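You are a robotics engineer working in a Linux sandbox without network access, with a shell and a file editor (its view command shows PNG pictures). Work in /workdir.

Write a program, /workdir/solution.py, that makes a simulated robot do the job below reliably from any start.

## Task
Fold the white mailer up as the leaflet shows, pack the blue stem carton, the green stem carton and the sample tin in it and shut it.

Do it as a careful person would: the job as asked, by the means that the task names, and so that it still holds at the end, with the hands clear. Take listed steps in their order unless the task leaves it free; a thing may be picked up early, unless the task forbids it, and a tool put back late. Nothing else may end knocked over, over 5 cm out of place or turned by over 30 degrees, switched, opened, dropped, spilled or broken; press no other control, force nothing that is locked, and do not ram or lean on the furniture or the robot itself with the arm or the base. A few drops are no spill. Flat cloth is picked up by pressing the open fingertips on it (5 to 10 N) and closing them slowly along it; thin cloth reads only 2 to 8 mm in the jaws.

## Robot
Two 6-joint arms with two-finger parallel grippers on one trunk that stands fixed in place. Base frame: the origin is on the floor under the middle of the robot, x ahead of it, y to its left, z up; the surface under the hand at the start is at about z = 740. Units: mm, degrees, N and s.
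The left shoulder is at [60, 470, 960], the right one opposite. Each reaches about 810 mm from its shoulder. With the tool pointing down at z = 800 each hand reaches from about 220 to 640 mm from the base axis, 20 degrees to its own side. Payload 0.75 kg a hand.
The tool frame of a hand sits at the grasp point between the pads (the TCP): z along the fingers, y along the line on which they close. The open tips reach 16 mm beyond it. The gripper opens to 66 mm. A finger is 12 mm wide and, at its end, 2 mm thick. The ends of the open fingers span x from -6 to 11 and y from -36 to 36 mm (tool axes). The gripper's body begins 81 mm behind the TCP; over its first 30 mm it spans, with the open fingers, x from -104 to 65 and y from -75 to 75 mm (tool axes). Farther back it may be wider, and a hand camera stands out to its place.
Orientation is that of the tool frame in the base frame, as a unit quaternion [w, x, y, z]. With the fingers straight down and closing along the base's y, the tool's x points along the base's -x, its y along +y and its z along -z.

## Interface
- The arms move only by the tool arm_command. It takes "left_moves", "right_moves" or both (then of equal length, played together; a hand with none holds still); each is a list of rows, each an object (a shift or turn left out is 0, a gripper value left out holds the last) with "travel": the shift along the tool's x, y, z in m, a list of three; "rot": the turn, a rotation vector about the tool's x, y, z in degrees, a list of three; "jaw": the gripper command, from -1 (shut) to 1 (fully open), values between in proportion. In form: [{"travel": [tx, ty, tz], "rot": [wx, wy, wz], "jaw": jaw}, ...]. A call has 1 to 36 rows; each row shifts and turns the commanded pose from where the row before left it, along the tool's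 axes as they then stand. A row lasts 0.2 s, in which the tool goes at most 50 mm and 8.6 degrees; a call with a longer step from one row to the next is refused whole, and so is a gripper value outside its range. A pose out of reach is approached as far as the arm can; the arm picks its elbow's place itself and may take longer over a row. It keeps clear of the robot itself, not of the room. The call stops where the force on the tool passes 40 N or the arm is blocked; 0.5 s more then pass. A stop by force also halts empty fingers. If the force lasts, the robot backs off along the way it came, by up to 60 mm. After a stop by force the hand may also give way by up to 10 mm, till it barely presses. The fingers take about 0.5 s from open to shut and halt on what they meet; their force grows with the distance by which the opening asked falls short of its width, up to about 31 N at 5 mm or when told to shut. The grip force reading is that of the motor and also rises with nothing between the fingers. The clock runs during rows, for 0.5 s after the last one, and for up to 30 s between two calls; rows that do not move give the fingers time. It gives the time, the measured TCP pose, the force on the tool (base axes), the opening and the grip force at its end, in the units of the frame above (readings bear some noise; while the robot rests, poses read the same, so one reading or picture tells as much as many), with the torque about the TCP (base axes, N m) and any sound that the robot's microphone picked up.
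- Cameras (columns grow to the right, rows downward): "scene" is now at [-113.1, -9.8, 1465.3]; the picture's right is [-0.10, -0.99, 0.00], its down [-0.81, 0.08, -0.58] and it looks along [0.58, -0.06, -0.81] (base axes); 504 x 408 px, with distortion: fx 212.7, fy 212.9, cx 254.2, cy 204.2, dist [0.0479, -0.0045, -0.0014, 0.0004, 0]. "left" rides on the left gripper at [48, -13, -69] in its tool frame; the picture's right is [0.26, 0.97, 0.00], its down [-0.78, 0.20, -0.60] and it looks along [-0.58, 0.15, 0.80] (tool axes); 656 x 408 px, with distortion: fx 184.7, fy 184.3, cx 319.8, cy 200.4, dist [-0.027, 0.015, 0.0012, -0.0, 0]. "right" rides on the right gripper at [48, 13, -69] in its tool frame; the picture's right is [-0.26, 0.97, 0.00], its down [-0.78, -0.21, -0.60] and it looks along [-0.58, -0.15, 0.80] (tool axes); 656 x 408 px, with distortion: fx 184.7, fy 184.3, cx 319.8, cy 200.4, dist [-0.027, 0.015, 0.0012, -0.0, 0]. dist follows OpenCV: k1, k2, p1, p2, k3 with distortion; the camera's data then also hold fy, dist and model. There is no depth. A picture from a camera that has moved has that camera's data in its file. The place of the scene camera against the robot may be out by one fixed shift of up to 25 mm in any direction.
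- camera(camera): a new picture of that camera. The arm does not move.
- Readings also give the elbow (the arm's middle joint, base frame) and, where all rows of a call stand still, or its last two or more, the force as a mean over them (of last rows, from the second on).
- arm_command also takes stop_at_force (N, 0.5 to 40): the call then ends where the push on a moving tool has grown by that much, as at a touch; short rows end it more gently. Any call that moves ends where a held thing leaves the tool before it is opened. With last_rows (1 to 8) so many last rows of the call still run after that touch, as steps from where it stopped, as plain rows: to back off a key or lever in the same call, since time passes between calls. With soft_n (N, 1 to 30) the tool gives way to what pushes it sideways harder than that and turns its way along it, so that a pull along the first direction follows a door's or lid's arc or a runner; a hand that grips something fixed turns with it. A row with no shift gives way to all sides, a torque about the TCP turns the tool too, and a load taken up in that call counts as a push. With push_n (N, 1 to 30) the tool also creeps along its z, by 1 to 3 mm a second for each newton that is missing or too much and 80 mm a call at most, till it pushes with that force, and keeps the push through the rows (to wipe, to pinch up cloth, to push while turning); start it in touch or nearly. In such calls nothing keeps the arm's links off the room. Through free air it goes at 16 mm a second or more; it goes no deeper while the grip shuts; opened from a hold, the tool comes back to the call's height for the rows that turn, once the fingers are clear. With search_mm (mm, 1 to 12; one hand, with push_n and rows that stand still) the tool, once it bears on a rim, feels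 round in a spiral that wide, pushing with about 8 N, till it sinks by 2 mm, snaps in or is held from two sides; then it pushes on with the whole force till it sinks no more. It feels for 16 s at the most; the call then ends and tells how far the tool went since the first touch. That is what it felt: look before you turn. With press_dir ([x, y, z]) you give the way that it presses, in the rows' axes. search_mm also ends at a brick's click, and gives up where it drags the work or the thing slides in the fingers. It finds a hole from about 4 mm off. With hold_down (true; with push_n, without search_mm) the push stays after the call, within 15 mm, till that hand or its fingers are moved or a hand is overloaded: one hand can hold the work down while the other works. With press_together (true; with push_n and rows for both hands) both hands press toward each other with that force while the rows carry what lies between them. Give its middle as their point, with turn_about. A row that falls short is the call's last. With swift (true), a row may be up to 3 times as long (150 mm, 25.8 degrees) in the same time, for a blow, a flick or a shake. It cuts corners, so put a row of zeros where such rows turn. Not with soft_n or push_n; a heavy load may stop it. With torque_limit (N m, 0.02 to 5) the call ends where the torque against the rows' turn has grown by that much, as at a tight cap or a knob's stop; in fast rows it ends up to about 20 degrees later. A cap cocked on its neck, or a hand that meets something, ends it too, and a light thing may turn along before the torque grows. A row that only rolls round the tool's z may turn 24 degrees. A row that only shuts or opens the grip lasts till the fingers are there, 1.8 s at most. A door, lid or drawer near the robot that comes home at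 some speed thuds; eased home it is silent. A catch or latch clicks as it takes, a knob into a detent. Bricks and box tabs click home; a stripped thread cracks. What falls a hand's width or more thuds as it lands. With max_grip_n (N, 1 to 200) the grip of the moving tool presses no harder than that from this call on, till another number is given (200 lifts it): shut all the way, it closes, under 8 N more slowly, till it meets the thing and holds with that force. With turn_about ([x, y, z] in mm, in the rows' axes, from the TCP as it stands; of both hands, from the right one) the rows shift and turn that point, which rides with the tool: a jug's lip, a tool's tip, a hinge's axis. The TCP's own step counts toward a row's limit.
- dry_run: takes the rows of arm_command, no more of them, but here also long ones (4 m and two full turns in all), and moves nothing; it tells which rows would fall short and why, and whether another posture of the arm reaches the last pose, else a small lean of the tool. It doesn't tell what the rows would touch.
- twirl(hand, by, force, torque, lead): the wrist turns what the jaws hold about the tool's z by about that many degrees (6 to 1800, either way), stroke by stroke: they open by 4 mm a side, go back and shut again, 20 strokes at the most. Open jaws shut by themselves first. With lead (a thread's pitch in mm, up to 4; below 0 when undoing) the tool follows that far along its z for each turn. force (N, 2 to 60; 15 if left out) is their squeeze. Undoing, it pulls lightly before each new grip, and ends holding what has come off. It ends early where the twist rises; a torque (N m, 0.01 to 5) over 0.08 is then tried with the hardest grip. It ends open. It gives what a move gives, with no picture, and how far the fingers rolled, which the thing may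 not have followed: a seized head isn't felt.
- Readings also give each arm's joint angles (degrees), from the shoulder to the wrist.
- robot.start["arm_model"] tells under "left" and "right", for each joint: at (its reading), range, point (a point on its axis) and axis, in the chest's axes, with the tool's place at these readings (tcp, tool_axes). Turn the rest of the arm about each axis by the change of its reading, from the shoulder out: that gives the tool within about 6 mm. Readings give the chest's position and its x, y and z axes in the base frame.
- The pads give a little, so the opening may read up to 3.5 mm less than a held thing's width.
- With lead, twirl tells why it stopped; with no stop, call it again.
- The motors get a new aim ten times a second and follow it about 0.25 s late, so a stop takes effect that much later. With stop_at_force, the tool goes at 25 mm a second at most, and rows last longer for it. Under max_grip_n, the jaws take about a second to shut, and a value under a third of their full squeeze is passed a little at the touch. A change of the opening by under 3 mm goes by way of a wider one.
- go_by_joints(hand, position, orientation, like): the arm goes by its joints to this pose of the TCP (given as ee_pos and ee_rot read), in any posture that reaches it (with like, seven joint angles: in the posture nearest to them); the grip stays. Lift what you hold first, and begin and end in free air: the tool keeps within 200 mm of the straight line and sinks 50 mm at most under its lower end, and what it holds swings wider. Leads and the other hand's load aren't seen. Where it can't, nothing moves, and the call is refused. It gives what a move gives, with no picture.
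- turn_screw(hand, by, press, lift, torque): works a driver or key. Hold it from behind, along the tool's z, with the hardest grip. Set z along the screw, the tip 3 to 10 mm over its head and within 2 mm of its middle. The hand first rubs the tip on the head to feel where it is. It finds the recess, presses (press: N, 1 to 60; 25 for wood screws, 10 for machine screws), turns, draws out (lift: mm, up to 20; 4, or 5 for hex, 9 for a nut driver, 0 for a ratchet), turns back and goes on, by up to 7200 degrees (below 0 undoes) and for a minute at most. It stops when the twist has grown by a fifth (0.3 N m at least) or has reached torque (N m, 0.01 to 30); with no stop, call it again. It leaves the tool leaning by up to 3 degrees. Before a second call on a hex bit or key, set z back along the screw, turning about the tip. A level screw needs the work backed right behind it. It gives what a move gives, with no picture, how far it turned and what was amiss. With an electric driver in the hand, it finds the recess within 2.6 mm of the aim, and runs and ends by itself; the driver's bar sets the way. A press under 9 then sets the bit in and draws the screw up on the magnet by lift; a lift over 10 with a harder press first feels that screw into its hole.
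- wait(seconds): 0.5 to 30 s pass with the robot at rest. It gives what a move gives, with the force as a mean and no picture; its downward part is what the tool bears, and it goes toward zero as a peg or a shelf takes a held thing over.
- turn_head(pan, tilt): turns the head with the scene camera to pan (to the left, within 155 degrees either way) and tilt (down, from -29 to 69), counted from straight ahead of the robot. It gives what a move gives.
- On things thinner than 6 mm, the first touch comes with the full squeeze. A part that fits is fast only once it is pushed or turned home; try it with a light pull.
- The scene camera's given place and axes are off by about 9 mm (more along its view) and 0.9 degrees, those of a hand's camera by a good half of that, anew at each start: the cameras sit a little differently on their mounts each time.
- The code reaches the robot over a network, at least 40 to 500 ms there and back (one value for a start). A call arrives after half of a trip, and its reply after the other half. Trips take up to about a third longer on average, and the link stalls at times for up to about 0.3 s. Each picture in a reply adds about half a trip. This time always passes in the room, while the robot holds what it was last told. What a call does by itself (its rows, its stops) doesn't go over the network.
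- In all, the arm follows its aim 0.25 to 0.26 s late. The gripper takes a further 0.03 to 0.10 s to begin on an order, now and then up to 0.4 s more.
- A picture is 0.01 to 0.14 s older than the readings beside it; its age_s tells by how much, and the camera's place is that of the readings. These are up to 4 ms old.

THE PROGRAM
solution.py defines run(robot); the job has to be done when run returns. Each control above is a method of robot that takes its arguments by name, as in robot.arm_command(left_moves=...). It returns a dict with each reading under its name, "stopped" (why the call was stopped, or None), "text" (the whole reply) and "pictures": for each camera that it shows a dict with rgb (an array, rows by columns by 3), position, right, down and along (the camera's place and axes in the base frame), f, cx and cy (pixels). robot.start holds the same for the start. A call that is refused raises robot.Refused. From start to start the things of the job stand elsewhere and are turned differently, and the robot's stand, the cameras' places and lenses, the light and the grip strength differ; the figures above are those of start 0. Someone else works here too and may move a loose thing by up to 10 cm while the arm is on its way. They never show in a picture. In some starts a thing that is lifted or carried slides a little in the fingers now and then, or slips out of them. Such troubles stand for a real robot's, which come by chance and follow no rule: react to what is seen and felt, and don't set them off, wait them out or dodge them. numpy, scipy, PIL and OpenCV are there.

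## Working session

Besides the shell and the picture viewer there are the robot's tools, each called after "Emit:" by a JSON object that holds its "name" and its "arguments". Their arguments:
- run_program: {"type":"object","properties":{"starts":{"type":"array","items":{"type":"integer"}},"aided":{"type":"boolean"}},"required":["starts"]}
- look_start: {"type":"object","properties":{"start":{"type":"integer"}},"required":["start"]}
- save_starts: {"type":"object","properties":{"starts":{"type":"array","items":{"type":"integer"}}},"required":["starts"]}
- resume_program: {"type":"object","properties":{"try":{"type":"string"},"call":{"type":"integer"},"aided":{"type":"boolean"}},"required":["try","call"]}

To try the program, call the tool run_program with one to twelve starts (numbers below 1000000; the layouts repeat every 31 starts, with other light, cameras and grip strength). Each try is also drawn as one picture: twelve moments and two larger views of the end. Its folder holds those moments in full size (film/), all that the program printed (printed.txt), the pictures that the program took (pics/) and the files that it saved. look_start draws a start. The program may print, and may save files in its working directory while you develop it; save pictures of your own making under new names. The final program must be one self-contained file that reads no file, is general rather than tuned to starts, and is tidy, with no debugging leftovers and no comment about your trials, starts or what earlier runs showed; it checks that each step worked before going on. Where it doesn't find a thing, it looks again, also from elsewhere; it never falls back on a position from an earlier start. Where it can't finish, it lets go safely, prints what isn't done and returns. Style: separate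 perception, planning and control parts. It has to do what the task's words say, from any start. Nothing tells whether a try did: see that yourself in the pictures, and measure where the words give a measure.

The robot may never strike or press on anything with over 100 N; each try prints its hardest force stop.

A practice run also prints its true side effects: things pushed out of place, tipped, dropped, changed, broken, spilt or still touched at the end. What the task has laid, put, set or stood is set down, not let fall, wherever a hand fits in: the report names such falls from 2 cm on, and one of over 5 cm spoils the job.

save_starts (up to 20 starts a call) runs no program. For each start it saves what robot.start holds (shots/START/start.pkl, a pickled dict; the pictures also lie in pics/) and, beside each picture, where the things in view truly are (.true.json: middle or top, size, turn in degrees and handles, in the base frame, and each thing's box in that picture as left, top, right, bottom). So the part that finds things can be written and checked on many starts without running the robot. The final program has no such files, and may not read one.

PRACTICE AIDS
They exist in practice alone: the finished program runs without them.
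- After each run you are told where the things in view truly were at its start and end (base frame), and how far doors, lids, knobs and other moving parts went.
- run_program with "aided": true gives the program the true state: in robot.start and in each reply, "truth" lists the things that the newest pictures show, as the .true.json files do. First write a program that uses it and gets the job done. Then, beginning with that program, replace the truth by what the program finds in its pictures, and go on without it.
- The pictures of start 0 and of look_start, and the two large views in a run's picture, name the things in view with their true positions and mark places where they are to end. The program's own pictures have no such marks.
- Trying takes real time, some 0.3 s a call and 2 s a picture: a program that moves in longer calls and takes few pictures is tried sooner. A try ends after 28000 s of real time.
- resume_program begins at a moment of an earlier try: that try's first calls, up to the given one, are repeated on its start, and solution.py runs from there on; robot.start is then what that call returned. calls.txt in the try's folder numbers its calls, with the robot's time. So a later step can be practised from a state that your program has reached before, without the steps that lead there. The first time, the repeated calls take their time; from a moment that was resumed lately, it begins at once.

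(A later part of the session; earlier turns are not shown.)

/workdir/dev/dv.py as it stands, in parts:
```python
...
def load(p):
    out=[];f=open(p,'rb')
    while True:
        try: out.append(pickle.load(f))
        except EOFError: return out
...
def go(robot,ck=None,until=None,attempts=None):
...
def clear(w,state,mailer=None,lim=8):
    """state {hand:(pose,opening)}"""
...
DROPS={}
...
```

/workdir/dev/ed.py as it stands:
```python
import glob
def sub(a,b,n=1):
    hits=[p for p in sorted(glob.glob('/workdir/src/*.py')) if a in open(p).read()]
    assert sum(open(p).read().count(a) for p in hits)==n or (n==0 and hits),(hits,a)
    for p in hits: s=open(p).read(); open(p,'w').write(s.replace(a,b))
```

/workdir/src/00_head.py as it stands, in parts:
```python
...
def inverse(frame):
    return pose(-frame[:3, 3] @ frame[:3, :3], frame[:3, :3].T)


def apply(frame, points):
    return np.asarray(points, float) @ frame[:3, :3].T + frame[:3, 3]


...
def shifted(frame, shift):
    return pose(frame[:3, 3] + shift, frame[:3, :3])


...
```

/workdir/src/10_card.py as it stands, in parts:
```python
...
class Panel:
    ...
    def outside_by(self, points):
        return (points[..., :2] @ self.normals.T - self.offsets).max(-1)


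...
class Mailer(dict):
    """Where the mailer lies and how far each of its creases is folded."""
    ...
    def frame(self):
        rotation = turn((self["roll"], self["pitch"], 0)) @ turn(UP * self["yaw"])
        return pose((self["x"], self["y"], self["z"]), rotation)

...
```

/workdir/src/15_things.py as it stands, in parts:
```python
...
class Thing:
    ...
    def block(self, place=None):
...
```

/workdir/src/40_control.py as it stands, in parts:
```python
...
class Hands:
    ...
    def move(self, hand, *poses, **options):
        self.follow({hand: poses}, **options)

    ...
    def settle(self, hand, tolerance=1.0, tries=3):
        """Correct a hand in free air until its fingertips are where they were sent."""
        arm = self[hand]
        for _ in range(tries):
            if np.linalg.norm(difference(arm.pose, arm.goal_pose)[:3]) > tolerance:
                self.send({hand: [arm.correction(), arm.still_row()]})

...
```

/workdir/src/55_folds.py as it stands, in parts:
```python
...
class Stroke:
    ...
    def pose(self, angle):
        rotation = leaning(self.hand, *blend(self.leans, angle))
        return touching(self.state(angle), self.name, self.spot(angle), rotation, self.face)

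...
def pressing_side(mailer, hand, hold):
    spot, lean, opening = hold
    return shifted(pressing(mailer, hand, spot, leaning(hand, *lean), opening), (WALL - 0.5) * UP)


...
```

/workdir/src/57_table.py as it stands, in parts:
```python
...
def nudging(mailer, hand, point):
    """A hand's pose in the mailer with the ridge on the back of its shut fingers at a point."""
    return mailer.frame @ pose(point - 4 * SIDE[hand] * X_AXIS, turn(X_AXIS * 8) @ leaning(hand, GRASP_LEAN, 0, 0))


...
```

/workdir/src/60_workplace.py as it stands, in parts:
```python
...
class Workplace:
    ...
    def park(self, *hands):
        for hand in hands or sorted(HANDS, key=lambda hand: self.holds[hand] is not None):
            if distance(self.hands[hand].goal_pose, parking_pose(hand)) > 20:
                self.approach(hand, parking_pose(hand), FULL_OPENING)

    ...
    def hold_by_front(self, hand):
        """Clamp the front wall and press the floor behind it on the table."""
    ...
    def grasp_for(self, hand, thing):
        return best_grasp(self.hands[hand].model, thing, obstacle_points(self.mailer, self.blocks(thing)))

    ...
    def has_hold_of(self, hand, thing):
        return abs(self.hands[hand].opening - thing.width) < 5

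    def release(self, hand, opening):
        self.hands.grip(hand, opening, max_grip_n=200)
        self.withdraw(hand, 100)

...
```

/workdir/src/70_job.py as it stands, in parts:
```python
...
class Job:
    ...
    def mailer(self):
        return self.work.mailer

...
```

```bash
cd /workdir; grep -v "far -" runs/086_start167/out.txt | cut -c1-170
```

```text
# 478 pack the blue stem carton t980 real0
485 spot b 344,158,2 true 343,153,2 z749
491 look 0.92 @384,-16,-88.3 err 4,5,1 front 86(TRUE 89)
  DROP blue stem carton 0
503 look 0.82 @384,-16,-88.4 err 4,5,1
# 503 pack the blue stem carton t1021 real32
509 spot b 383,-11,-88 true 382,-17,-88 z752
513 look 0.97 @383,-16,-88.4 err 4,5,1
516 look 0.91 @383,-17,-88.2 err 4,4,1
525 spot b 384,-18,-88 true 382,-23,-88 z752
527 look 0.85 @386,-16,-88.3 err 5,4,1 lid -45(TRUE -42)
# 527 push the blue stem carton to the back t1053 real63
  !! route short left 11 2
  >> 529 left hand out of reach, approached as far as the arm can: row 16 (row 16: the arm would meet the other arm; short by 8.0 mm and 1.0 degrees)
  >> 530 left hand out of reach, approached as far as the arm can: row 1 (row 1: the arm would meet the other arm; short by 14.0 mm and 1.0 degrees)
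Trouble while trying to push the blue stem carton to the back: row 1 steps farther than a row can; nothing moved
  at ['do:63', 'push_to_back:366', 'settle:233', 'send:134']
STOP 532 stopped in row 8 (left hand): the arm was blocked (hand on the other arm); the commanded pose i
539 look 0.93 @385,-16,-88.0 err 4,4,1
549 look 0.89 @383,-15,-88.2 err 2,5,1
# 549 push the blue stem carton to the back t1088 real94
  RECENTRE 549 {x 383.4, y -15.3, yaw -88.2}
556 look 0.85 @384,-15,-88.1 err 3,5,1
567 look 0.88 @382,-12,-89.3 err 2,5,1
581 look 0.81 @388,-13,-87.8 err 2,5,0 lid -44(TRUE -40)
582 spot b 421,-19,88 true 419,-23,88 z752
# 582 pack the green stem carton t1134 real139
587 spot g 372,-420,26 true 367,-424,25 z749
593 look 0.89 @389,-14,-87.4 err 3,4,1
  DROP green stem carton 160
  >> 598 heard: thud
605 look 0.94 @388,-14,-87.7 err 2,4,0
# 605 pack the green stem carton t1169 real169
611 spot g 396,-174,-87 true 393,-179,-88 z749
618 look 0.94 @389,-14,-87.3 err 3,4,1
625 look 0.93 @390,-15,-87.2 err 4,3,1
634 spot g 379,-16,-88 true 377,-21,-88 z752
636 look 0.89 @390,-14,-88.3 err 2,4,1 front 83
# 636 pack the sample tin t1211 real216
639 spot s 584,-268,0 true 579,-274,-68 z748
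647 look 0.93 @391,-14,-87.9 err 3,4,1
  DROP sample tin 160
  >> 654 heard: thud
661 look 0.90 @391,-12,-88.3 err 3,6,1
# 661 pack the sample tin t1250 real265
667 spot s 397,-175,0 true 394,-179,4 z748
673 look 0.93 @391,-13,-88.1 err 3,5,1
680 look 0.93 @391,-13,-88.0 err 3,5,1
688 spot s 397,-16,0 true 395,-21,29 z769
690 look 0.86 @391,-14,-88.0 err 3,4,1
# 690 crease the tuck flap t1288 real312
695 look 0.81 @391,-14,-87.9 err 3,4,1
720 look 0.82 @391,-17,-87.1 err 3,4,1 front 87 lid 4 tuck 69 Lwing -7
# 720 fold the left wing in t1365 real424
724 look 0.85 @390,-17,-87.6 err 2,4,0 Lwing -7
735 look 0.83 @390,-18,-87.6 err 2,4,0 lid -3 Lwing 88
# 735 fold the right wing in t1400 real479
744 look 0.85 @392,-15,-88.6 err 2,5,0 Rwing -1
748 look 0.77 @392,-14,-88.7 err 2,6,0
766 look 0.82 @390,-11,-88.8 err 2,5,0 lid -4 Rwing 84
# 766 fold the right wing in t1463 real545
770 look 0.84 @390,-11,-89.3 err 2,5,-0 Rwing 84?
780 look 0.82 @390,-10,-88.9 err 2,6,0 lid -4 Rwing 92
# 780 lower the lid t1489 real583
789 look 0.69 @393,-17,-88.5 err 1,4,1
807 look 0.86 @393,-15,-88.5 err 3,5,0 lid 45
# 807 tuck the flap in t1547 real647
821 look 0.87 @393,-14,-88.6 err 3,6,0 lid 92 tuck 85(TRUE 88)
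# 821 press the lid home t1577 real692
825 look 0.86 @393,-15,-88.7 err 3,5,0
852 look 0.86 @391,-17,-88.9 err 3,3,0 lid 91 tuck 85 Ltop 80(TRUE 84) Rinner 96?(TRUE 92)
# 860 ALL DONE t1677 real805
```

```bash
cd /workdir/dev && python3 - <<'E'
from ed import sub
sub('''        work, hands = self.work, self.hands
        corners = apply(inverse(self.mailer.frame), carton.block())
''','''        work, hands = self.work, self.hands
        work.park("right")
        corners = apply(inverse(self.mailer.frame), carton.block())
''')
sub('''        work, hands = self.work, self.hands
        work.hold_by_front("right")
''','''        work, hands = self.work, self.hands
        work.park("left")
        work.hold_by_front("right")
''')
E
cd ..; cat > solution.py <<'E'
import sys; sys.path.insert(0,'/workdir/dev')
import dv; from dv import *
def run(robot):
    dv.DROPS.update(b=95,g=55,s=80)
    go(robot,ck=('085_start167',478),until='crease the tuck')
E
```

```text
(no output)
```

Emit:
{"name": "resume_program", "arguments": {"try": "085_start167", "call": 478, "aided": true}}

```text
start 167: the program ran to its end; ended at 1527 s after 388 calls; force stops 0; side effects: sm short was dropped, not set down; green stem carton was let fall 5 cm into its place; picture: runs/087_start167/film.png
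truly, at the start (base frame, mm): white mailer middle [351.0, -87.0, 741.0], turned -65.0 degrees; blue stem carton middle [393.0, 169.0, 749.0], turned -14.0 degrees; white mailer inside top [354.0, -85.0, 743.0], turned -65.0 degrees; green stem carton middle [367.0, -424.0, 749.0], turned 25.0 degrees; sample tin middle [579.0, -274.0, 748.0], turned -68.0 degrees; white mailer right front ear middle [321.0, -221.0, 741.0], turned to -0.0 degrees (shut 90.0, open 0.0); white mailer left back ear middle [380.0, 48.0, 741.0], turned to 0.0 degrees (shut 90.0, open 0.0); white mailer left outer wall middle [299.0, 22.0, 741.0], turned to -0.0 degrees (shut 90.0, open 0.0); white mailer left wall top middle [285.0, 53.0, 741.0], turned to 0.0 degrees (shut 90.0, open 0.0); white mailer right inner wall middle [431.0, -258.0, 741.0], turned to 0.0 degrees (shut 90.0, open 0.0); white mailer left inner wall middle [270.0, 84.0, 741.0], turned to 0.0 degrees (shut 90.0, open 0.0); white mailer right wall top middle [416.0, -227.0, 741.0], turned to 0.0 degrees (shut 90.0, open 0.0); white mailer right outer wall middle [402.0, -195.0, 741.0], turned to -0.0 degrees (shut 90.0, open 0.0); white mailer left lid wing middle [461.0, 76.0, 741.0], turned to 0.0 degrees (shut 90.0, open 0.0); white mailer back wall middle [428.0, -50.0, 741.0], turned to -0.0 degrees (shut 90.0, open 0.0); white mailer left front ear middle [228.0, -24.0, 741.0], turned to -0.0 degrees (shut 90.0, open 0.0)
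truly, at the end (base frame, mm): white mailer middle [372.0, -4.0, 741.0], turned -100.0 degrees; blue stem carton middle [409.0, -2.0, 752.0], turned 80.0 degrees; white mailer inside top [376.0, -4.0, 743.0], turned -100.0 degrees; green stem carton middle [360.0, -30.0, 752.0], turned -99.0 degrees; sample tin middle [579.0, -274.0, 748.0], turned -68.0 degrees; white mailer right wall top middle [358.0, -88.0, 805.0], turned to 82.1 degrees (shut 90.0, open 0.0); white mailer left wall top middle [387.0, 80.0, 805.0], turned to 80.5 degrees (shut 90.0, open 0.0); white mailer right lid wing middle [453.0, -119.0, 841.0], turned to -0.1 degrees (shut 90.0, open 0.0); white mailer left lid wing middle [487.0, 78.0, 841.0], turned to -0.1 degrees (shut 90.0, open 0.0); white mailer right outer wall middle [357.0, -91.0, 773.0], turned to 89.6 degrees (shut 90.0, open 0.0); white mailer left outer wall middle [387.0, 84.0, 773.0], turned to 89.6 degrees (shut 90.0, open 0.0); white mailer right inner wall middle [359.0, -84.0, 774.0], turned to 97.2 degrees (shut 90.0, open 0.0); white mailer left inner wall middle [386.0, 77.0, 775.0], turned to 98.8 degrees (shut 90.0, open 0.0); white mailer right back ear middle [391.0, -93.0, 774.0], turned to 89.4 degrees (shut 90.0, open 0.0); white mailer left back ear middle [420.0, 75.0, 774.0], turned to 89.4 degrees (shut 90.0, open 0.0); white mailer lid middle [470.0, -20.0, 841.0], turned to -38.9 degrees (shut 90.0, open 0.0)
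truly, parts that move: white mailer right front ear turns from 90 (shut) to 0 (open) degrees: -0 at the start, -0 to 90 on the way, 89.4 at the end; white mailer left back ear turns from 90 (shut) to 0 (open) degrees: 0 at the start, 0 to 90 on the way, 89.4 at the end; white mailer left outer wall turns from 90 (shut) to 0 (open) degrees: -0 at the start, -0 to 90.4 on the way, 89.6 at the end; white mailer left wall top turns from 90 (shut) to 0 (open) degrees: 0 at the start, 0 to 80.5 on the way, 80.5 at the end; white mailer right inner wall turns from 90 (shut) to 0 (open) degrees: 0 at the start, 0 to 97.7 on the way, 97.2 at the end; white mailer left inner wall turns from 90 (shut) to 0 (open) degrees: 0 at the start, 0 to 99.3 on the way, 98.8 at the end; white mailer right wall top turns from 90 (shut) to 0 (open) degrees: 0 at the start, 0 to 82.1 on the way, 82.1 at the end; white mailer right outer wall turns from 90 (shut) to 0 (open) degrees: -0 at the start, -0 to 90.4 on the way, 89.6 at the end
```

```bash
cd /workdir; grep -v "far -" runs/087_start167/out.txt | cut -c1-170
```

```text
# 478 pack the blue stem carton t980 real0
485 spot b 344,158,2 true 343,153,2 z749
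491 look 0.89 @384,-17,-88.4 err 5,4,1 front 86(TRUE 89)
  DROP blue stem carton 95
503 look 0.86 @382,-17,-88.3 err 3,4,1
# 503 pack the blue stem carton t1020 real33
509 spot b 381,159,-88 true 380,155,-88 z749 TILT 180
514 look 0.89 @383,-17,-88.3 err 4,4,1
521 look 0.94 @383,-18,-88.3 err 4,3,1
530 spot b 382,-15,-89 true 380,-19,-89 z752 TILT 180
532 look 0.84 @382,-17,-88.4 err 4,4,1
# 532 push the blue stem carton to the back t1060 real67
543 look 0.80 @391,-19,-87.6 err 2,3,0
544 spot b 423,-19,86 true 420,-23,86 z752 TILT 180
# 544 pack the green stem carton t1075 real79
549 spot g 372,-420,26 true 367,-424,25 z749
555 look 0.91 @393,-18,-87.8 err 4,4,0
  DROP green stem carton 55
567 look 0.76 @392,-18,-87.8 err 3,4,0
# 567 pack the green stem carton t1112 real110
573 spot g NONE true 384,-70,-88 z785 TILT 45
579 spot g NONE true 384,-70,-88 z785 TILT 45
584 spot g NONE true 384,-70,-88 z785 TILT 45
589 spot g NONE true 384,-70,-88 z785 TILT 45
594 spot g NONE true 384,-70,-88 z785 TILT 45
599 spot g NONE true 384,-70,-88 z785 TILT 45
604 spot g NONE true 384,-70,-88 z785 TILT 45
Trouble while trying to pack the green stem carton: the green stem carton is not to be seen
  at ['do:63', 'pack:342', 'pick_up:285', 'search:138']
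607 look 0.92 @393,-18,-87.9 err 4,5,0
617 look 0.86 @391,-18,-88.1 err 2,5,-0
# 617 pack the green stem carton t1195 real180
  RECENTRE 617 {x 391.2, y -17.8, yaw -88.1}
624 look 0.83 @392,-18,-87.8 err 3,5,0
635 look 0.87 @385,-14,-90.2 err 1,6,1
643 spot g 379,-40,-89 true 374,-47,87 z752
648 spot g 377,-41,88 true 374,-47,87 z752
657 spot g 371,-37,85 true 368,-43,85 z752
665 spot g 364,-35,83 true 362,-41,83 z752
676 spot g 361,-31,82 true 359,-38,81 z752
686 spot g 356,-29,79 true 354,-35,79 z752
Trouble while trying to pack the green stem carton: the green stem carton could not be picked up
  at ['do:63', 'pack:342', 'pick_up:303']
699 look 0.89 @366,-5,-102.2 err 2,5,1
709 look 0.86 @366,-5,-102.1 err 2,5,1
# 709 pack the green stem carton t1317 real317
  RECENTRE 709 {x 366.0, y -4.8, yaw -102.1}
716 look 0.80 @366,-5,-102.1 err 2,5,1
723 look 0.82 @384,-7,-92.9 err 3,4,1
730 spot g 372,-31,85 true 370,-37,85 z752
738 spot g 369,-32,85 true 367,-38,84 z752
746 spot g 366,-30,83 true 363,-36,82 z752
754 spot g 362,-29,81 true 360,-35,81 z752
762 spot g 360,-28,80 true 357,-34,79 z752
Trouble while trying to pack the green stem carton: the green stem carton could not be picked up
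  at ['do:63', 'pack:342', 'pick_up:303']
772 look 0.91 @373,-4,-100.6 err 4,3,0
782 look 0.86 @371,-2,-101.0 err 2,5,0
# 782 pack the green stem carton t1416 real436
  RECENTRE 782 {x 371.2, y -2.1, yaw -101.0}
789 look 0.82 @371,-3,-100.9 err 2,4,0
796 look 0.80 @382,-6,-93.7 err 2,4,0
806 look 0.82 @382,-6,-92.8 err 2,4,1
813 spot g 373,-31,86 true 370,-37,86 z752
822 spot g 371,-31,85 true 369,-37,86 z752
830 spot g 368,-29,84 true 366,-35,84 z752
838 spot g 366,-28,84 true 364,-34,83 z752
846 spot g 364,-26,81 true 364,-31,82 z752
Trouble while trying to pack the green stem carton: the green stem carton could not be picked up
  at ['do:63', 'pack:342', 'pick_up:303']
856 look 0.90 @375,0,-99.2 err 3,4,1
866 look 0.87 @374,1,-99.2 err 2,5,1
# 866 pack the green stem carton t1526 real548
# 866 EXC StepFailed('5 attempts were not enough') ['dv.py:76', '70_job.py:69']
```

```bash
cd /workdir/dev && cat > /tmp/t1.py <<'E'
import sys; sys.path.insert(0,'/workdir/dev')
import dv; from dv import *
job,n,T,label=pickle.load(open('/workdir/runs/087_start167/ck_617.pkl','rb')); w=job.work; M=w.mailer
g=w.things[1]
for hand in HANDS:
  for x in (-30,0,30):
    for y in (-25,-15,-8,0,15):
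        g.place=M.frame@pose((x,y,1.5))
        G=w.grasp_for(hand,g); L=inverse(M.frame)@G
        print(hand,x,y,L[:3,2].round(2),'|',clear(w,{hand:(G,56)},lim=2),'|',clear(w,{hand:(G,42)},lim=2))
E
python3 /tmp/t1.py; rm -f out.txt
```

```text
left -30 -25 [ 0.21 -0.   -0.98] | l.f--front -3; l.r--front -3 | l.f--front -10; l.r--front -10
left -30 -15 [ 0.21 -0.   -0.98] | l.f--front -9; l.r--front -11 | l.f--front -4; l.r--front -11
left -30 -8 [ 0.21 -0.   -0.98] | l.f--front -4; l.r--front -11 | l.f--front 1; l.r--front -5
left -30 0 [ 0.21 -0.   -0.98] | l.r--front -4; l.r+-back 1 | 
left -30 15 [ 0.21 -0.   -0.98] | l.f+-back -5; l.f+-lid -2; l.r+-back -10; l.r+-lid -11 | l.f+-back 0; l.f+-lid 0; l.r+-back -6; l.r+-lid -6
left 0 -25 [ 0.21 -0.   -0.98] | l.f--front -3; l.r--front -3 | l.f--front -10; l.r--front -10
left 0 -15 [ 0.21 -0.   -0.98] | l.f--front -9; l.r--front -10 | l.f--front -4; l.r--front -10
left 0 -8 [ 0.21 -0.   -0.98] | l.f--front -4; l.r--front -10 | l.f--front 1; l.r--front -5
left 0 0 [ 0.21 -0.   -0.98] | l.r--front -4; l.r+-back 1 | 
left 0 15 [ 0.21 -0.   -0.98] | l.f+-back -5; l.f+-lid -2; l.r+-back -10; l.r+-lid -11 | l.f+-back 0; l.f+-lid 0; l.r+-back -6; l.r+-lid -6
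left 30 -25 [ 0.21 -0.   -0.98] | l.f--front -3; l.r--front -3 | l.f--front -10; l.r--front -8
left 30 -15 [ 0.21 -0.   -0.98] | l.f--front -9; l.r--front -8 | l.f--front -4; l.r--front -8
left 30 -8 [ 0.21 -0.   -0.98] | left joints [-56.  61. -43.  -8.  61.  32.]; l.f--front -4; l.r--front -8 | left joints [-56.  61. -43.  -8.  61.  32.]; l.f--front 1; l.r--front -5
left 30 0 [ 0.21 -0.   -0.98] | left joints [-55.  62. -46.  -8.  63.  33.]; l.r--front -4; l.r+-back 1 | left joints [-55.  62. -46.  -8.  63.  33.]
left 30 15 [ 0.21 -0.   -0.98] | left joints [-54.  65. -52.  -8.  66.  33.]; l.f+-back -5; l.f+-lid -2; l.r+-back -10; l.r+-lid -11 | left joints [-54.  65. -52.  -8.  66.  33.]; l.f+-back 0; l.f+-lid 0; l.r+-back -6; l.r+-lid -6
right -30 -25 [-0.21  0.   -0.98] | r.f+-front -3; r.r+-front -3 | r.f+-front -10; r.r+-front -8
right -30 -15 [-0.21  0.   -0.98] | r.f+-front -8; r.r+-front -8 | r.f+-front -4; r.r+-front -8
right -30 -8 [-0.21  0.   -0.98] | r.f+-front -4; r.r+-front -8 | r.f+-front 1; r.r+-front -5
right -30 0 [-0.21  0.   -0.98] | r.f+-front 2; r.r--back 1; r.r+-front -4 | 
right -30 15 [-0.21  0.   -0.98] | r.f--back -5; r.f--lid -2; r.r--back -10; r.r--lid -11 | r.f--back 0; r.f--lid 0; r.r--back -6; r.r--lid -6
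right 0 -25 [-0.21  0.   -0.98] | r.f+-front -3; r.r+-front -3 | r.f+-front -10; r.r+-front -10
right 0 -15 [-0.21  0.   -0.98] | r.f+-front -8; r.r+-front -10 | r.f+-front -4; r.r+-front -10
right 0 -8 [-0.21  0.   -0.98] | r.f+-front -4; r.r+-front -10 | r.f+-front 1; r.r+-front -5
right 0 0 [-0.21  0.   -0.98] | r.f+-front 2; r.r--back 1; r.r+-front -4 | 
right 0 15 [-0.21  0.   -0.98] | r.f--back -5; r.f--lid -2; r.r--back -10; r.r--lid -11 | r.f--back 0; r.f--lid 0; r.r--back -6; r.r--lid -6
right 30 -25 [-0.21  0.   -0.98] | r.f+-front -3; r.r+-front -3 | r.f+-front -10; r.r+-front -10
right 30 -15 [-0.21  0.   -0.98] | r.f+-front -8; r.r+-front -11 | r.f+-front -4; r.r+-front -11
right 30 -8 [-0.21  0.   -0.98] | r.f+-front -4; r.r+-front -11 | r.f+-front 1; r.r+-front -5
right 30 0 [-0.21  0.   -0.98] | r.f+-front 2; r.r--back 1; r.r+-front -4 | 
right 30 15 [-0.21  0.   -0.98] | r.f--back -5; r.f--lid -2; r.r--back -10; r.r--lid -11 | r.f--back 0; r.f--lid 0; r.r--back -6; r.r--lid -6
```

```bash
cd /workdir; for d in runs/0[5-8]*_start*; do [ -f $d/out.txt ] || continue; n=$(grep "^# " $d/out.txt | sed -E 's/^# [0-9]+ //; s/ t[0-9]+ real.*//' | grep "^pack\|^fetch\|aside" | uniq -d | tr '\n' ';'); [ -n "$n" ] && echo "$d $n"; done; grep -c thud runs/0[5-8]*/out.txt | grep -v ":0"
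```

```text
runs/065_start32 put the blue stem carton aside;
runs/068_start110 fetch the blue stem carton from behind the lid;
runs/068_start53 fetch the blue stem carton from behind the lid;
runs/081_start137 put the blue stem carton aside;pack the sample tin;
runs/086_start167 pack the blue stem carton;pack the green stem carton;pack the sample tin;
runs/087_start167 pack the blue stem carton;pack the green stem carton;
runs/086_start167/out.txt:2
```

```bash
cd /workdir; for p in "065_start32:put the blue" "068_start110:fetch the blue" "068_start53:fetch the blue" "081_start137:put the blue" "081_start137:pack the sample"; do d=${p%%:*}; k=${p##*:}; echo "== $d"; grep -A7 -m1 "$k" runs/$d/out.txt | cut -c1-170; done; cat > /tmp/t2.py <<'E'
import sys; sys.path.insert(0,'/workdir/dev')
import dv; from dv import *
run,a,b=sys.argv[1],int(sys.argv[2]),int(sys.argv[3])
for n,k,r in load(f'/workdir/runs/{run}/log.pkl'):
    if n=='arm_command' and a<=k['n']<=b:
        h='left' if 'left_moves' in k else 'right'
        print(k['n'],h,len(k[h+'_moves']),r['time'],r[h+'_ee_pos'],r[h+'_grip_width'],r[h+'_grasp_force'],(r['stopped'] or '')[:70])
E
```

```text
== 065_start32
# 47 put the blue stem carton aside t117 real127
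50 spot b 360,154,15 true 356,150,15 z749
STOP 55 stopped in row 9 (left hand): the held thing left the tool; the commanded pose is now the measu
# 61 put the blue stem carton aside t138 real145
65 spot b 400,155,10 true 396,151,10 z749
72 look 0.84 @324,-141,-97.9 err 5,3,0
80 spot b 560,171,0 true 556,167,0 z749
# 80 put the green stem carton aside t165 real170
== 068_start110
# 387 fetch the blue stem carton from behind the lid t914 real1453
390 spot b 561,171,0 true 557,173,0 z749
  !! 400 left joint step [ 2.  2.  3. 21.  5. 22.] pitch 14
STOP 400 stopped in row 6 (left hand): the held thing left the tool; the commanded pose is now the measu
# 405 fetch the blue stem carton from behind the lid t952 real1508
# 410 bend the lid back t963 real1520
413 look 0.87 @384,-14,-89.4 err 3,-2,1 Rtop 80(TRUE 86)
427 look 0.57 @385,-15,-89.6 err 4,-2,0 TILT 1 back 88?(TRUE 83) lid -46? Rtop 80?(TRUE 86)
== 068_start53
# 392 fetch the blue stem carton from behind the lid t1039 real1559
395 spot b 561,172,1 true 550,179,1 z749
  !! 405 left joint step [ 2.  2.  3. 21.  5. 22.] pitch 18
406 look 0.95 @386,-12,-90.8 err 7,-6,-1 Rinner 93?(TRUE 98)
STOP 411 stopped in row 1 (left hand): the force on the tool passed its limit at 40 N (the readings are 
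Trouble while trying to fetch the blue stem carton from behind the lid: a hand met more force than it may
  at ['do:63', 'fetch:319', 'carry:312', 'set_down:319', 'release:286', 'grip:246', 'send:135']
422 look 0.95 @387,-12,-90.5 err 8,-6,-0 Rinner 93?(TRUE 98)
== 081_start137
# 68 put the blue stem carton aside t158 real176
72 spot b 322,168,-5 true 324,166,-5 z749
STOP 80 stopped in row 3 (left hand): the held thing left the tool; the commanded pose is now the measu
# 85 put the blue stem carton aside t184 real198
91 spot b 321,169,-6 true 324,167,-6 z749
98 look 0.88 @340,-93,-119.5 err -0,2,0
106 spot b 563,171,-0 true 566,168,0 z749
# 106 put the green stem carton aside t218 real230
== 081_start137
# 542 pack the sample tin t1194 real1528
545 spot s 460,-357,0 true 459,-360,-80 z748
549 look 0.94 @396,-14,-89.8 err 0,1,0
STOP 550 stopped in row 3 (right hand): the held thing left the tool; the commanded pose is now the meas
557 look 0.91 @396,-14,-89.7 err -0,1,0
# 557 pack the sample tin t1219 real1555
563 spot s 462,-365,0 true 461,-368,-86 z748
569 look 0.95 @396,-14,-89.7 err -0,1,0
```

```bash
cd /workdir/dev; python3 /tmp/t2.py 065_start32 51 57; echo; python3 /tmp/t2.py 068_start110 393 402; echo; python3 /tmp/t2.py 081_start137 76 82; echo;  python3 /tmp/t2.py 081_start137 546 553; echo; python3 /tmp/t2.py 085_start167 524 542; rm -f out.txt
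```

```text
51 left 6 123.4 [354.9, 155.7, 788.1] 56.0 0.0 
52 left 6 125.2 [356.0, 155.6, 761.5] 56.0 0.1 
53 left 2 127.4 [356.4, 156.4, 760.8] 33.3 12.3 
54 left 2 128.4 [356.1, 155.4, 790.2] 33.3 12.8 
55 left 13 130.6 [453.3, 164.3, 780.0] 5.6 0.2 stopped in row 9 (left hand): the held thing left the tool; the comman

393 left 2 931.5 [557.9, 174.9, 785.4] 55.9 0.0 
394 left 6 933.4 [557.7, 175.5, 759.0] 55.9 0.1 
395 left 2 934.5 [557.7, 175.4, 758.8] 55.9 0.0 
396 left 2 936.6 [557.9, 175.2, 758.6] 33.4 13.1 
397 left 3 937.9 [557.9, 173.9, 789.8] 33.4 13.2 
398 left 6 940.0 [556.2, 188.1, 788.2] 33.4 13.3 
399 left 17 944.1 [354.8, 187.2, 787.1] 33.4 14.0 
400 left 6 946.3 [353.4, 165.1, 788.5] 0.0 0.0 stopped in row 6 (left hand): the held thing left the tool; the comman

76 left 2 170.2 [321.1, 159.0, 788.1] 56.0 0.0 
77 left 6 172.1 [321.8, 157.6, 764.9] 56.0 0.1 
78 left 2 173.3 [321.9, 157.6, 761.8] 56.0 0.0 
79 left 2 175.7 [320.7, 158.4, 760.4] 33.2 14.9 
80 left 3 178.0 [321.1, 157.9, 792.2] 9.8 0.1 stopped in row 3 (left hand): the held thing left the tool; the comman

546 right 6 1205.5 [459.3, -360.5, 785.8] 63.0 0.0 
547 right 5 1207.3 [459.5, -359.7, 760.6] 63.0 0.0 
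548 right 2 1209.5 [458.9, -359.9, 759.5] 39.9 14.2 
550 right 3 1212.4 [460.2, -360.3, 792.3] 5.9 0.0 stopped in row 3 (right hand): the held thing left the tool; the comma
553 right 2 1216.2 [460.5, -360.1, 792.8] 66.1 0.1 

524 right 6 1049.2 [377.7, -423.7, 788.6] 56.0 0.1 
525 right 2 1050.1 [376.3, -423.4, 786.3] 56.0 0.1 
526 right 6 1051.9 [374.4, -423.4, 760.8] 56.0 0.0 
527 right 2 1054.5 [373.2, -423.3, 759.5] 33.3 12.7 
529 right 3 1055.9 [376.3, -424.3, 789.2] 33.3 13.2 
530 right 26 1061.7 [370.6, -216.3, 786.4] 33.3 12.8 
531 right 6 1063.5 [388.4, -187.8, 841.6] 33.3 12.8 
532 right 14 1066.8 [382.5, -29.2, 838.3] 33.3 13.1 
534 right 2 1068.0 [384.2, -25.9, 839.9] 33.3 12.4 
535 right 2 1069.0 [381.8, -28.1, 839.8] 33.3 12.6 
536 right 8 1071.2 [380.1, -26.8, 762.9] 33.3 12.7 
537 right 4 1072.5 [381.6, -24.4, 760.9] 33.3 12.5 
538 right 2 1073.7 [380.3, -26.5, 753.5] 39.3 0.7 
539 right 3 1074.9 [380.5, -25.8, 766.6] 39.3 0.1 
540 right 4 1076.3 [382.8, -25.6, 851.3] 39.3 0.1 
541 right 2 1077.4 [383.0, -25.6, 852.0] 65.9 0.1 
```

```bash
cd /workdir/dev && python3 - <<'E'
from ed import sub
sub('''                self.hands.move(hand, waypoint @ grip)
                way_back.insert(0, waypoint @ grip)
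                if not self.has_hold_of(hand, thing):
                    self.release(hand, FULL_OPENING)
                    return
''','''                if not self.has_hold_of(hand, thing):
                    self.release(hand, FULL_OPENING)
                    return
                self.hands.move(hand, waypoint @ grip)
                way_back.insert(0, waypoint @ grip)
''')
sub('''        """Lower the held thing till it bears, let go and see where it lies."""
        self.hands.settle(hand, 1.5, 2)
        self.hands.move(hand, shifted(place @ grip, 7 * UP), pace=10)
        self.hands.move(hand, shifted(place @ grip, -2 * UP), pace=2.5, push=-UP)
''','''        """Lower a thing till it bears, unless it has slipped out; let go and see where it lies."""
        self.hands.settle(hand, 1.5, 2)
        for height, pace, force in ((7, 10, 0), (-2, 2.5, 1)):
            if self.has_hold_of(hand, thing):
                self.hands.move(hand, shifted(place @ grip, height * UP), pace=pace, push=-force * UP)
''')
sub('''                grasp = self.grasp_for(hand, thing)
                self.hands.move(hand, shifted(grasp, (thing.height + 8) * UP), opening=thing.width + 22)
''','''                grasp = self.grasp_for(hand, thing)
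                opening = thing.width + (8 if is_over_floor(self.mailer, thing.place) else 22)
                self.hands.move(hand, shifted(grasp, (thing.height + 8) * UP), opening=opening)
''')
sub('''                self.release(hand, thing.width + 22)
''','''                self.release(hand, opening)
''')
sub('''    if abs(x) < FLOOR_X and abs(y) < FLOOR_Y:
''','''    if is_over_floor(mailer, start):
''')
sub('''def place_beside(mailer, hand):''','''def is_over_floor(mailer, place):
    return PANELS["floor"].outside_by((inverse(mailer.frame) @ place)[:3, 3]) < 0


def place_beside(mailer, hand):''')
E
cd ..; cat > solution.py <<'E'
import sys; sys.path.insert(0,'/workdir/dev')
import dv; from dv import *
def run(robot):
    dv.DROPS.update(b=8,g=27,s=88)
    go(robot,ck=('085_start167',478),until='crease the tuck',attempts=3)
E
```

```text
(no output)
```

Emit:
{"name": "resume_program", "arguments": {"try": "085_start167", "call": 478, "aided": true}}

```text
start 167: the program ran to its end; ended at 1277 s after 202 calls; force stops 0; side effects: sm long was dropped, not set down; sm short was dropped, not set down; blue stem carton was let fall 8 cm into its place; green stem carton was let fall 8 cm into its place; picture: runs/088_start167/film.png
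truly, at the start (base frame, mm): white mailer middle [351.0, -87.0, 741.0], turned -65.0 degrees; blue stem carton middle [393.0, 169.0, 749.0], turned -14.0 degrees; white mailer inside top [354.0, -85.0, 743.0], turned -65.0 degrees; green stem carton middle [367.0, -424.0, 749.0], turned 25.0 degrees; sample tin middle [579.0, -274.0, 748.0], turned -68.0 degrees; white mailer right front ear middle [321.0, -221.0, 741.0], turned to -0.0 degrees (shut 90.0, open 0.0); white mailer left back ear middle [380.0, 48.0, 741.0], turned to 0.0 degrees (shut 90.0, open 0.0); white mailer left outer wall middle [299.0, 22.0, 741.0], turned to -0.0 degrees (shut 90.0, open 0.0); white mailer left wall top middle [285.0, 53.0, 741.0], turned to 0.0 degrees (shut 90.0, open 0.0); white mailer right inner wall middle [431.0, -258.0, 741.0], turned to 0.0 degrees (shut 90.0, open 0.0); white mailer left inner wall middle [270.0, 84.0, 741.0], turned to 0.0 degrees (shut 90.0, open 0.0); white mailer right wall top middle [416.0, -227.0, 741.0], turned to 0.0 degrees (shut 90.0, open 0.0); white mailer right outer wall middle [402.0, -195.0, 741.0], turned to -0.0 degrees (shut 90.0, open 0.0); white mailer left lid wing middle [461.0, 76.0, 741.0], turned to 0.0 degrees (shut 90.0, open 0.0); white mailer back wall middle [428.0, -50.0, 741.0], turned to -0.0 degrees (shut 90.0, open 0.0); white mailer left front ear middle [228.0, -24.0, 741.0], turned to -0.0 degrees (shut 90.0, open 0.0)
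truly, at the end (base frame, mm): white mailer middle [392.0, -3.0, 741.0], turned -90.0 degrees; blue stem carton middle [421.0, -14.0, 752.0], turned -93.0 degrees; white mailer inside top [396.0, -3.0, 743.0], turned -90.0 degrees; green stem carton middle [383.0, -32.0, 752.0], turned -89.0 degrees; white mailer left wall top middle [391.0, 82.0, 805.0], turned to 80.4 degrees (shut 90.0, open 0.0); white mailer right wall top middle [392.0, -89.0, 805.0], turned to 81.9 degrees (shut 90.0, open 0.0); white mailer left lid wing middle [491.0, 97.0, 840.0], turned to -0.1 degrees (shut 90.0, open 0.0); white mailer right lid wing middle [492.0, -103.0, 840.0], turned to -0.1 degrees (shut 90.0, open 0.0); white mailer left outer wall middle [391.0, 85.0, 773.0], turned to 89.6 degrees (shut 90.0, open 0.0); white mailer right outer wall middle [392.0, -92.0, 773.0], turned to 89.6 degrees (shut 90.0, open 0.0); white mailer left inner wall middle [391.0, 78.0, 775.0], turned to 98.8 degrees (shut 90.0, open 0.0); white mailer left back ear middle [425.0, 82.0, 774.0], turned to 89.4 degrees (shut 90.0, open 0.0); white mailer right inner wall middle [392.0, -85.0, 775.0], turned to 97.4 degrees (shut 90.0, open 0.0); white mailer right back ear middle [426.0, -88.0, 774.0], turned to 89.4 degrees (shut 90.0, open 0.0); white mailer right front ear middle [361.0, -89.0, 772.0], turned to 89.5 degrees (shut 90.0, open 0.0); white mailer lid middle [491.0, -3.0, 840.0], turned to -39.4 degrees (shut 90.0, open 0.0)
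truly, parts that move: white mailer right front ear turns from 90 (shut) to 0 (open) degrees: -0 at the start, -0 to 90.2 on the way, 89.5 at the end; white mailer left back ear turns from 90 (shut) to 0 (open) degrees: 0 at the start, 0 to 91.1 on the way, 89.4 at the end; white mailer left outer wall turns from 90 (shut) to 0 (open) degrees: -0 at the start, -0 to 90.5 on the way, 89.6 at the end; white mailer left wall top turns from 90 (shut) to 0 (open) degrees: 0 at the start, 0 to 80.4 on the way, 80.4 at the end; white mailer right inner wall turns from 90 (shut) to 0 (open) degrees: 0 at the start, 0 to 97.7 on the way, 97.4 at the end; white mailer left inner wall turns from 90 (shut) to 0 (open) degrees: 0 at the start, 0 to 99.3 on the way, 98.8 at the end; white mailer right wall top turns from 90 (shut) to 0 (open) degrees: 0 at the start, 0 to 81.9 on the way, 81.9 at the end; white mailer right outer wall turns from 90 (shut) to 0 (open) degrees: -0 at the start, -0 to 90.4 on the way, 89.6 at the end
```

```bash
cd /workdir; grep -v "far -" runs/088_start167/out.txt | cut -c1-170
```

```text
# 478 pack the blue stem carton t980 real0
485 spot b 344,158,2 true 343,153,2 z749
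490 look 0.91 @384,-16,-88.3 err 4,5,1 front 86(TRUE 89)
  DROP blue stem carton 8
502 look 0.81 @384,-17,-88.5 err 4,4,1
# 502 pack the blue stem carton t1020 real34
508 spot b 385,-7,-88 true 383,-13,-88 z752
512 look 0.97 @383,-16,-88.2 err 4,5,1
515 look 0.90 @383,-17,-88.0 err 4,4,1
524 spot b 386,-19,-89 true 385,-23,-89 z752
526 look 0.81 @385,-16,-88.2 err 3,3,1
# 526 push the blue stem carton to the back t1051 real77
539 look 0.79 @393,-16,-88.1 err 4,4,-0
540 spot b 424,-21,87 true 422,-26,87 z752
# 540 pack the green stem carton t1075 real104
545 spot g 372,-420,26 true 367,-424,25 z749
550 look 0.90 @393,-16,-87.7 err 4,4,0
  DROP green stem carton 27
562 look 0.81 @393,-17,-87.4 err 4,4,1 lid -45(TRUE -41)
# 562 pack the green stem carton t1112 real149
568 spot g 387,-43,-85 true 383,-49,-87 z752
573 spot g 385,-43,-87 true 383,-49,-87 z752
581 spot g 387,-40,-87 true 385,-45,-87 z752
589 spot g 389,-36,-88 true 388,-42,-87 z752
Trouble while trying to pack the green stem carton: the green stem carton could not be picked up
  at ['do:63', 'pack:342', 'pick_up:304']
602 look 0.94 @400,-7,-87.9 err 2,3,1
612 look 0.88 @400,-6,-88.1 err 2,4,1
# 612 pack the green stem carton t1183 real218
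  RECENTRE 612 {x 399.7, y -5.5, yaw -88.1}
619 look 0.84 @400,-6,-87.9 err 2,4,1
627 look 0.82 @389,-6,-87.8 err 3,5,1
635 look 0.85 @388,-7,-88.5 err 3,5,0
642 spot g 380,-34,-88 true 377,-40,-89 z752
650 spot g 381,-31,-89 true 379,-37,-89 z752
659 spot g 384,-27,-88 true 381,-35,-89 z752
Trouble while trying to pack the green stem carton: the green stem carton could not be picked up
  at ['do:63', 'pack:342', 'pick_up:304']
670 look 0.96 @394,0,-89.1 err 2,3,1
680 look 0.88 @393,1,-89.3 err 1,4,1
# 680 pack the green stem carton t1276 real301
# 680 EXC StepFailed('3 attempts were not enough') ['dv.py:76', '70_job.py:69']
```

```bash
cd /workdir/dev; cat > /tmp/t3.py <<'E'
import sys; sys.path.insert(0,'/workdir/dev')
import dv; from dv import *
run,a,b,h=sys.argv[1],int(sys.argv[2]),int(sys.argv[3]),sys.argv[4]
M=None
for n,k,r in load(f'/workdir/runs/{run}/log.pkl'):
    if n=='note' and k['name']=='view': M=Mailer(k['mailer']); model=k['arms'][h][0]
    if n=='arm_command': last=r
    if n=='note' and k['name']=='servo' and a<=k['n']<=b:
        g,aim,way,j,push,op=k['d'][h]; B=inverse(M.frame)
        print(k['n'],'goal',(B@model.hand(g))[:3,3].round(1),'tip',(B@model.hand(j))[:3,3].round(1),'z',(B@model.hand(j))[:3,2].round(2),'F',(B[:3,:3]@last[h+'_contact_force']).round(),op)
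E
python3 /tmp/t3.py 088_start167 568 590 right; rm -f out.txt; ls ../runs/088_start167/pics | head -40
```

```text
569 goal [  0.   -0.  113.5] tip [  1.   -0.  112.4] z [-0.15  0.13 -0.98] F [ 16. -12.   0.] 65.8
570 goal [380.3 -80.  238.5] tip [382.1 -80.3 236.9] z [-0. -0. -1.] F [-4. 11.  2.] 65.8
571 goal [380.3 -80.  238.5] tip [381.6 -80.7 237. ] z [ 0. -0. -1.] F [-4. 11.  2.] 65.8
572 goal [25.8 -7.4 93.5] tip [24.2 -8.8 92.7] z [-0.21 -0.01 -0.98] F [11. -9.  1.] 65.8
574 goal [25.7 -8.8 29.5] tip [27.  -8.6 28.7] z [-0.2  -0.   -0.98] F [-3.  2.  4.] 41.9
575 goal [25.7 -8.8  3.5] tip [23.3 -5.  20.3] z [-0.22  0.01 -0.97] F [ 8. -7. 21.] 41.2
576 goal [25.7 -8.8  3.5] tip [23.  -4.8 20.3] z [-0.22  0.01 -0.97] F [ 8. -6. 20.] 41.2
577 goal [25.7 -8.8 13.5] tip [23.3 -6.2 20.6] z [-0.22  0.01 -0.98] F [-11.  11.  -3.] 41.9
578 goal [25.7 -8.8 98.5] tip [ 26.3  -9.6 100.7] z [-0.21  0.   -0.98] F [ 2. -2. -7.] 41.9
579 goal [25.7 -8.8 98.5] tip [ 25.8  -9.1 102.3] z [-0.21  0.   -0.98] F [ 2. -2. -7.] 41.9
580 goal [25.7 -8.8 93.5] tip [26.9 -9.4 90.3] z [-0.2  -0.   -0.98] F [ 6. -5.  2.] 65.8
582 goal [22.8 -6.8 29.5] tip [23.2 -8.  29. ] z [-0.2  -0.   -0.98] F [-1.  1.  4.] 41.9
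583 goal [22.8 -6.8  3.5] tip [19.7 -4.3 20.7] z [-0.22  0.01 -0.97] F [10. -9. 21.] 41.0
584 goal [22.8 -6.8  3.5] tip [19.3 -4.  20.7] z [-0.23  0.01 -0.97] F [ 9. -9. 21.] 41.2
585 goal [22.8 -6.8 13.5] tip [20.5 -5.7 20.5] z [-0.21  0.01 -0.98] F [ 2. -2. -3.] 41.9
586 goal [22.8 -6.8 98.5] tip [ 23.8  -8.3 100.8] z [-0.21  0.   -0.98] F [ 2. -3. -7.] 41.9
587 goal [22.8 -6.8 98.5] tip [ 21.8  -6.5 104.7] z [-0.21  0.01 -0.98] F [ 2. -3. -7.] 41.9
588 goal [22.8 -6.8 93.5] tip [22.6 -6.7 93.8] z [-0.21  0.   -0.98] F [-4.  3.  5.] 65.8
590 goal [19.6 -4.5 29.5] tip [19.8 -6.1 28.1] z [-0.2  -0.   -0.98] F [-2.  0.  4.] 41.9
533_scene.json
533_scene.png
540_left.json
540_left.png
545_scene.json
545_scene.png
556_left.json
556_left.png
557_scene.json
557_scene.png
560_scene.json
560_scene.png
563_right.json
563_right.png
567_scene.json
567_scene.png
570_scene.json
570_scene.png
579_right.json
579_right.png
580_right.json
580_right.png
581_scene.json
581_scene.png
593_left.json
593_left.png
594_scene.json
594_scene.png
595_left.json
595_left.png
600_right.json
600_right.png
605_scene.json
605_scene.png
616_right.json
616_right.png
617_scene.json
617_scene.png
620_scene.json
620_scene.png
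```

```bash
cd /workdir/dev && cat > /tmp/t1.py <<'E'
import sys; sys.path.insert(0,'/workdir/dev')
import dv; from dv import *
job,n,T,label=pickle.load(open('/workdir/runs/087_start167/ck_617.pkl','rb')); w=job.work; M=w.mailer
for hold in (ON_SIDE_WALL,BEFORE_WING):
 for hand in HANDS:
  for x in (0,20,45):
    for z,op in ((19.5,0),(95,66)):
        G=nudging(M,hand,np.array((SIDE[hand]*x,-10,z)))
        print(hold[2],hand,x,z,'|',clear(w,{hand:(G,op),OTHER[hand]:(pressing_side(M,OTHER[hand],hold),hold[2])},lim=2))
E
python3 /tmp/t1.py; rm -f out.txt
```

```text
48 left 0 19.5 | r.f--Rfe 2; r.f--Rtop -1; r.f--Rinner -1; r.f+-Rtop -1; r.f+-Rinner -1; l.mount-r.cam -14
48 left 0 95 | r.f--Rfe 2; r.f--Rtop -1; r.f--Rinner -1; r.f+-Rtop -1; r.f+-Rinner -1; l.mount-r.cam 9
48 left 20 19.5 | r.f--Rfe 2; r.f--Rtop -1; r.f--Rinner -1; r.f+-Rtop -1; r.f+-Rinner -1; l.mount-r.cam 2
48 left 20 95 | r.f--Rfe 2; r.f--Rtop -1; r.f--Rinner -1; r.f+-Rtop -1; r.f+-Rinner -1; l.mount-r.cam 16
48 left 45 19.5 | r.f--Rfe 2; r.f--Rtop -1; r.f--Rinner -1; r.f+-Rtop -1; r.f+-Rinner -1; l.mount-r.cam 19
48 left 45 95 | r.f--Rfe 2; r.f--Rtop -1; r.f--Rinner -1; r.f+-Rtop -1; r.f+-Rinner -1
48 right 0 19.5 | l.f--Louter 2; l.f--Ltop -1; l.f--Linner -0; l.f+-Lfe 2; l.f+-Louter 2; l.f+-Ltop -1; l.f+-Linner -0; l.cam-r.mount -14
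48 right 0 95 | l.f--Louter 2; l.f--Ltop -1; l.f--Linner -0; l.f+-Lfe 2; l.f+-Louter 2; l.f+-Ltop -1; l.f+-Linner -0; l.cam-r.mount 9
48 right 20 19.5 | l.f--Louter 2; l.f--Ltop -1; l.f--Linner -0; l.f+-Lfe 2; l.f+-Louter 2; l.f+-Ltop -1; l.f+-Linner -0; l.cam-r.mount 2
48 right 20 95 | l.f--Louter 2; l.f--Ltop -1; l.f--Linner -0; l.f+-Lfe 2; l.f+-Louter 2; l.f+-Ltop -1; l.f+-Linner -0; l.cam-r.mount 16
48 right 45 19.5 | l.f--Louter 2; l.f--Ltop -1; l.f--Linner -0; l.f+-Lfe 2; l.f+-Louter 2; l.f+-Ltop -1; l.f+-Linner -0; l.cam-r.mount 19
48 right 45 95 | l.f--Louter 2; l.f--Ltop -1; l.f--Linner -0; l.f+-Lfe 2; l.f+-Louter 2; l.f+-Ltop -1; l.f+-Linner -0
36 left 0 19.5 | r.f--Rtop 1; r.f--Rinner 1; r.f+-Rtop -1; r.f+-Rinner -1; l.mount-r.cam -4
36 left 0 95 | r.f--Rtop 1; r.f--Rinner 1; r.f+-Rtop -1; r.f+-Rinner -1; l.mount-r.cam 13
36 left 20 19.5 | r.f--Rtop 1; r.f--Rinner 1; r.f+-Rtop -1; r.f+-Rinner -1; l.mount-r.cam 12
36 left 20 95 | r.f--Rtop 1; r.f--Rinner 1; r.f+-Rtop -1; r.f+-Rinner -1; l.mount-r.cam 21
36 left 45 19.5 | r.f--Rtop 1; r.f--Rinner 1; r.f+-Rtop -1; r.f+-Rinner -1
36 left 45 95 | r.f--Rtop 1; r.f--Rinner 1; r.f+-Rtop -1; r.f+-Rinner -1
36 right 0 19.5 | l.f--Ltop -1; l.f--Linner -1; l.f+-Ltop 0; l.f+-Linner 1; l.cam-r.mount -4
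36 right 0 95 | l.f--Ltop -1; l.f--Linner -1; l.f+-Ltop 0; l.f+-Linner 1; l.cam-r.mount 13
36 right 20 19.5 | l.f--Ltop -1; l.f--Linner -1; l.f+-Ltop 0; l.f+-Linner 1; l.cam-r.mount 12
36 right 20 95 | l.f--Ltop -1; l.f--Linner -1; l.f+-Ltop 0; l.f+-Linner 1; l.cam-r.mount 21
36 right 45 19.5 | l.f--Ltop -1; l.f--Linner -1; l.f+-Ltop 0; l.f+-Linner 1
36 right 45 95 | l.f--Ltop -1; l.f--Linner -1; l.f+-Ltop 0; l.f+-Linner 1
```

```bash
cd /workdir/dev && sed -i 's/(ON_SIDE_WALL,BEFORE_WING)/(BESIDE_LID,)/; s/(0,20,45)/(-5,30)/' /tmp/t1.py && python3 /tmp/t1.py; rm -f out.txt
```

```text
0 left -5 19.5 | r.f--Router 2; r.f--Rtop -1; r.f--Rinner -1; r.f+-Rtop -1; r.f+-Rinner -1; l.mount-r.rail 8
0 left -5 95 | r.f--Router 2; r.f--Rtop -1; r.f--Rinner -1; r.f+-Rtop -1; r.f+-Rinner -1; l.mount-r.rail 12
0 left 30 19.5 | r.f--Router 2; r.f--Rtop -1; r.f--Rinner -1; r.f+-Rtop -1; r.f+-Rinner -1
0 left 30 95 | r.f--Router 2; r.f--Rtop -1; r.f--Rinner -1; r.f+-Rtop -1; r.f+-Rinner -1
0 right -5 19.5 | l.f--Ltop -0; l.f--Linner -0; l.f+-Louter 1; l.f+-Ltop -1; l.f+-Linner -0; l.rail-r.mount 8
0 right -5 95 | l.f--Ltop -0; l.f--Linner -0; l.f+-Louter 1; l.f+-Ltop -1; l.f+-Linner -0; l.rail-r.mount 12
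0 right 30 19.5 | l.f--Ltop -0; l.f--Linner -0; l.f+-Louter 1; l.f+-Ltop -1; l.f+-Linner -0
0 right 30 95 | l.f--Ltop -0; l.f--Linner -0; l.f+-Louter 1; l.f+-Ltop -1; l.f+-Linner -0
```

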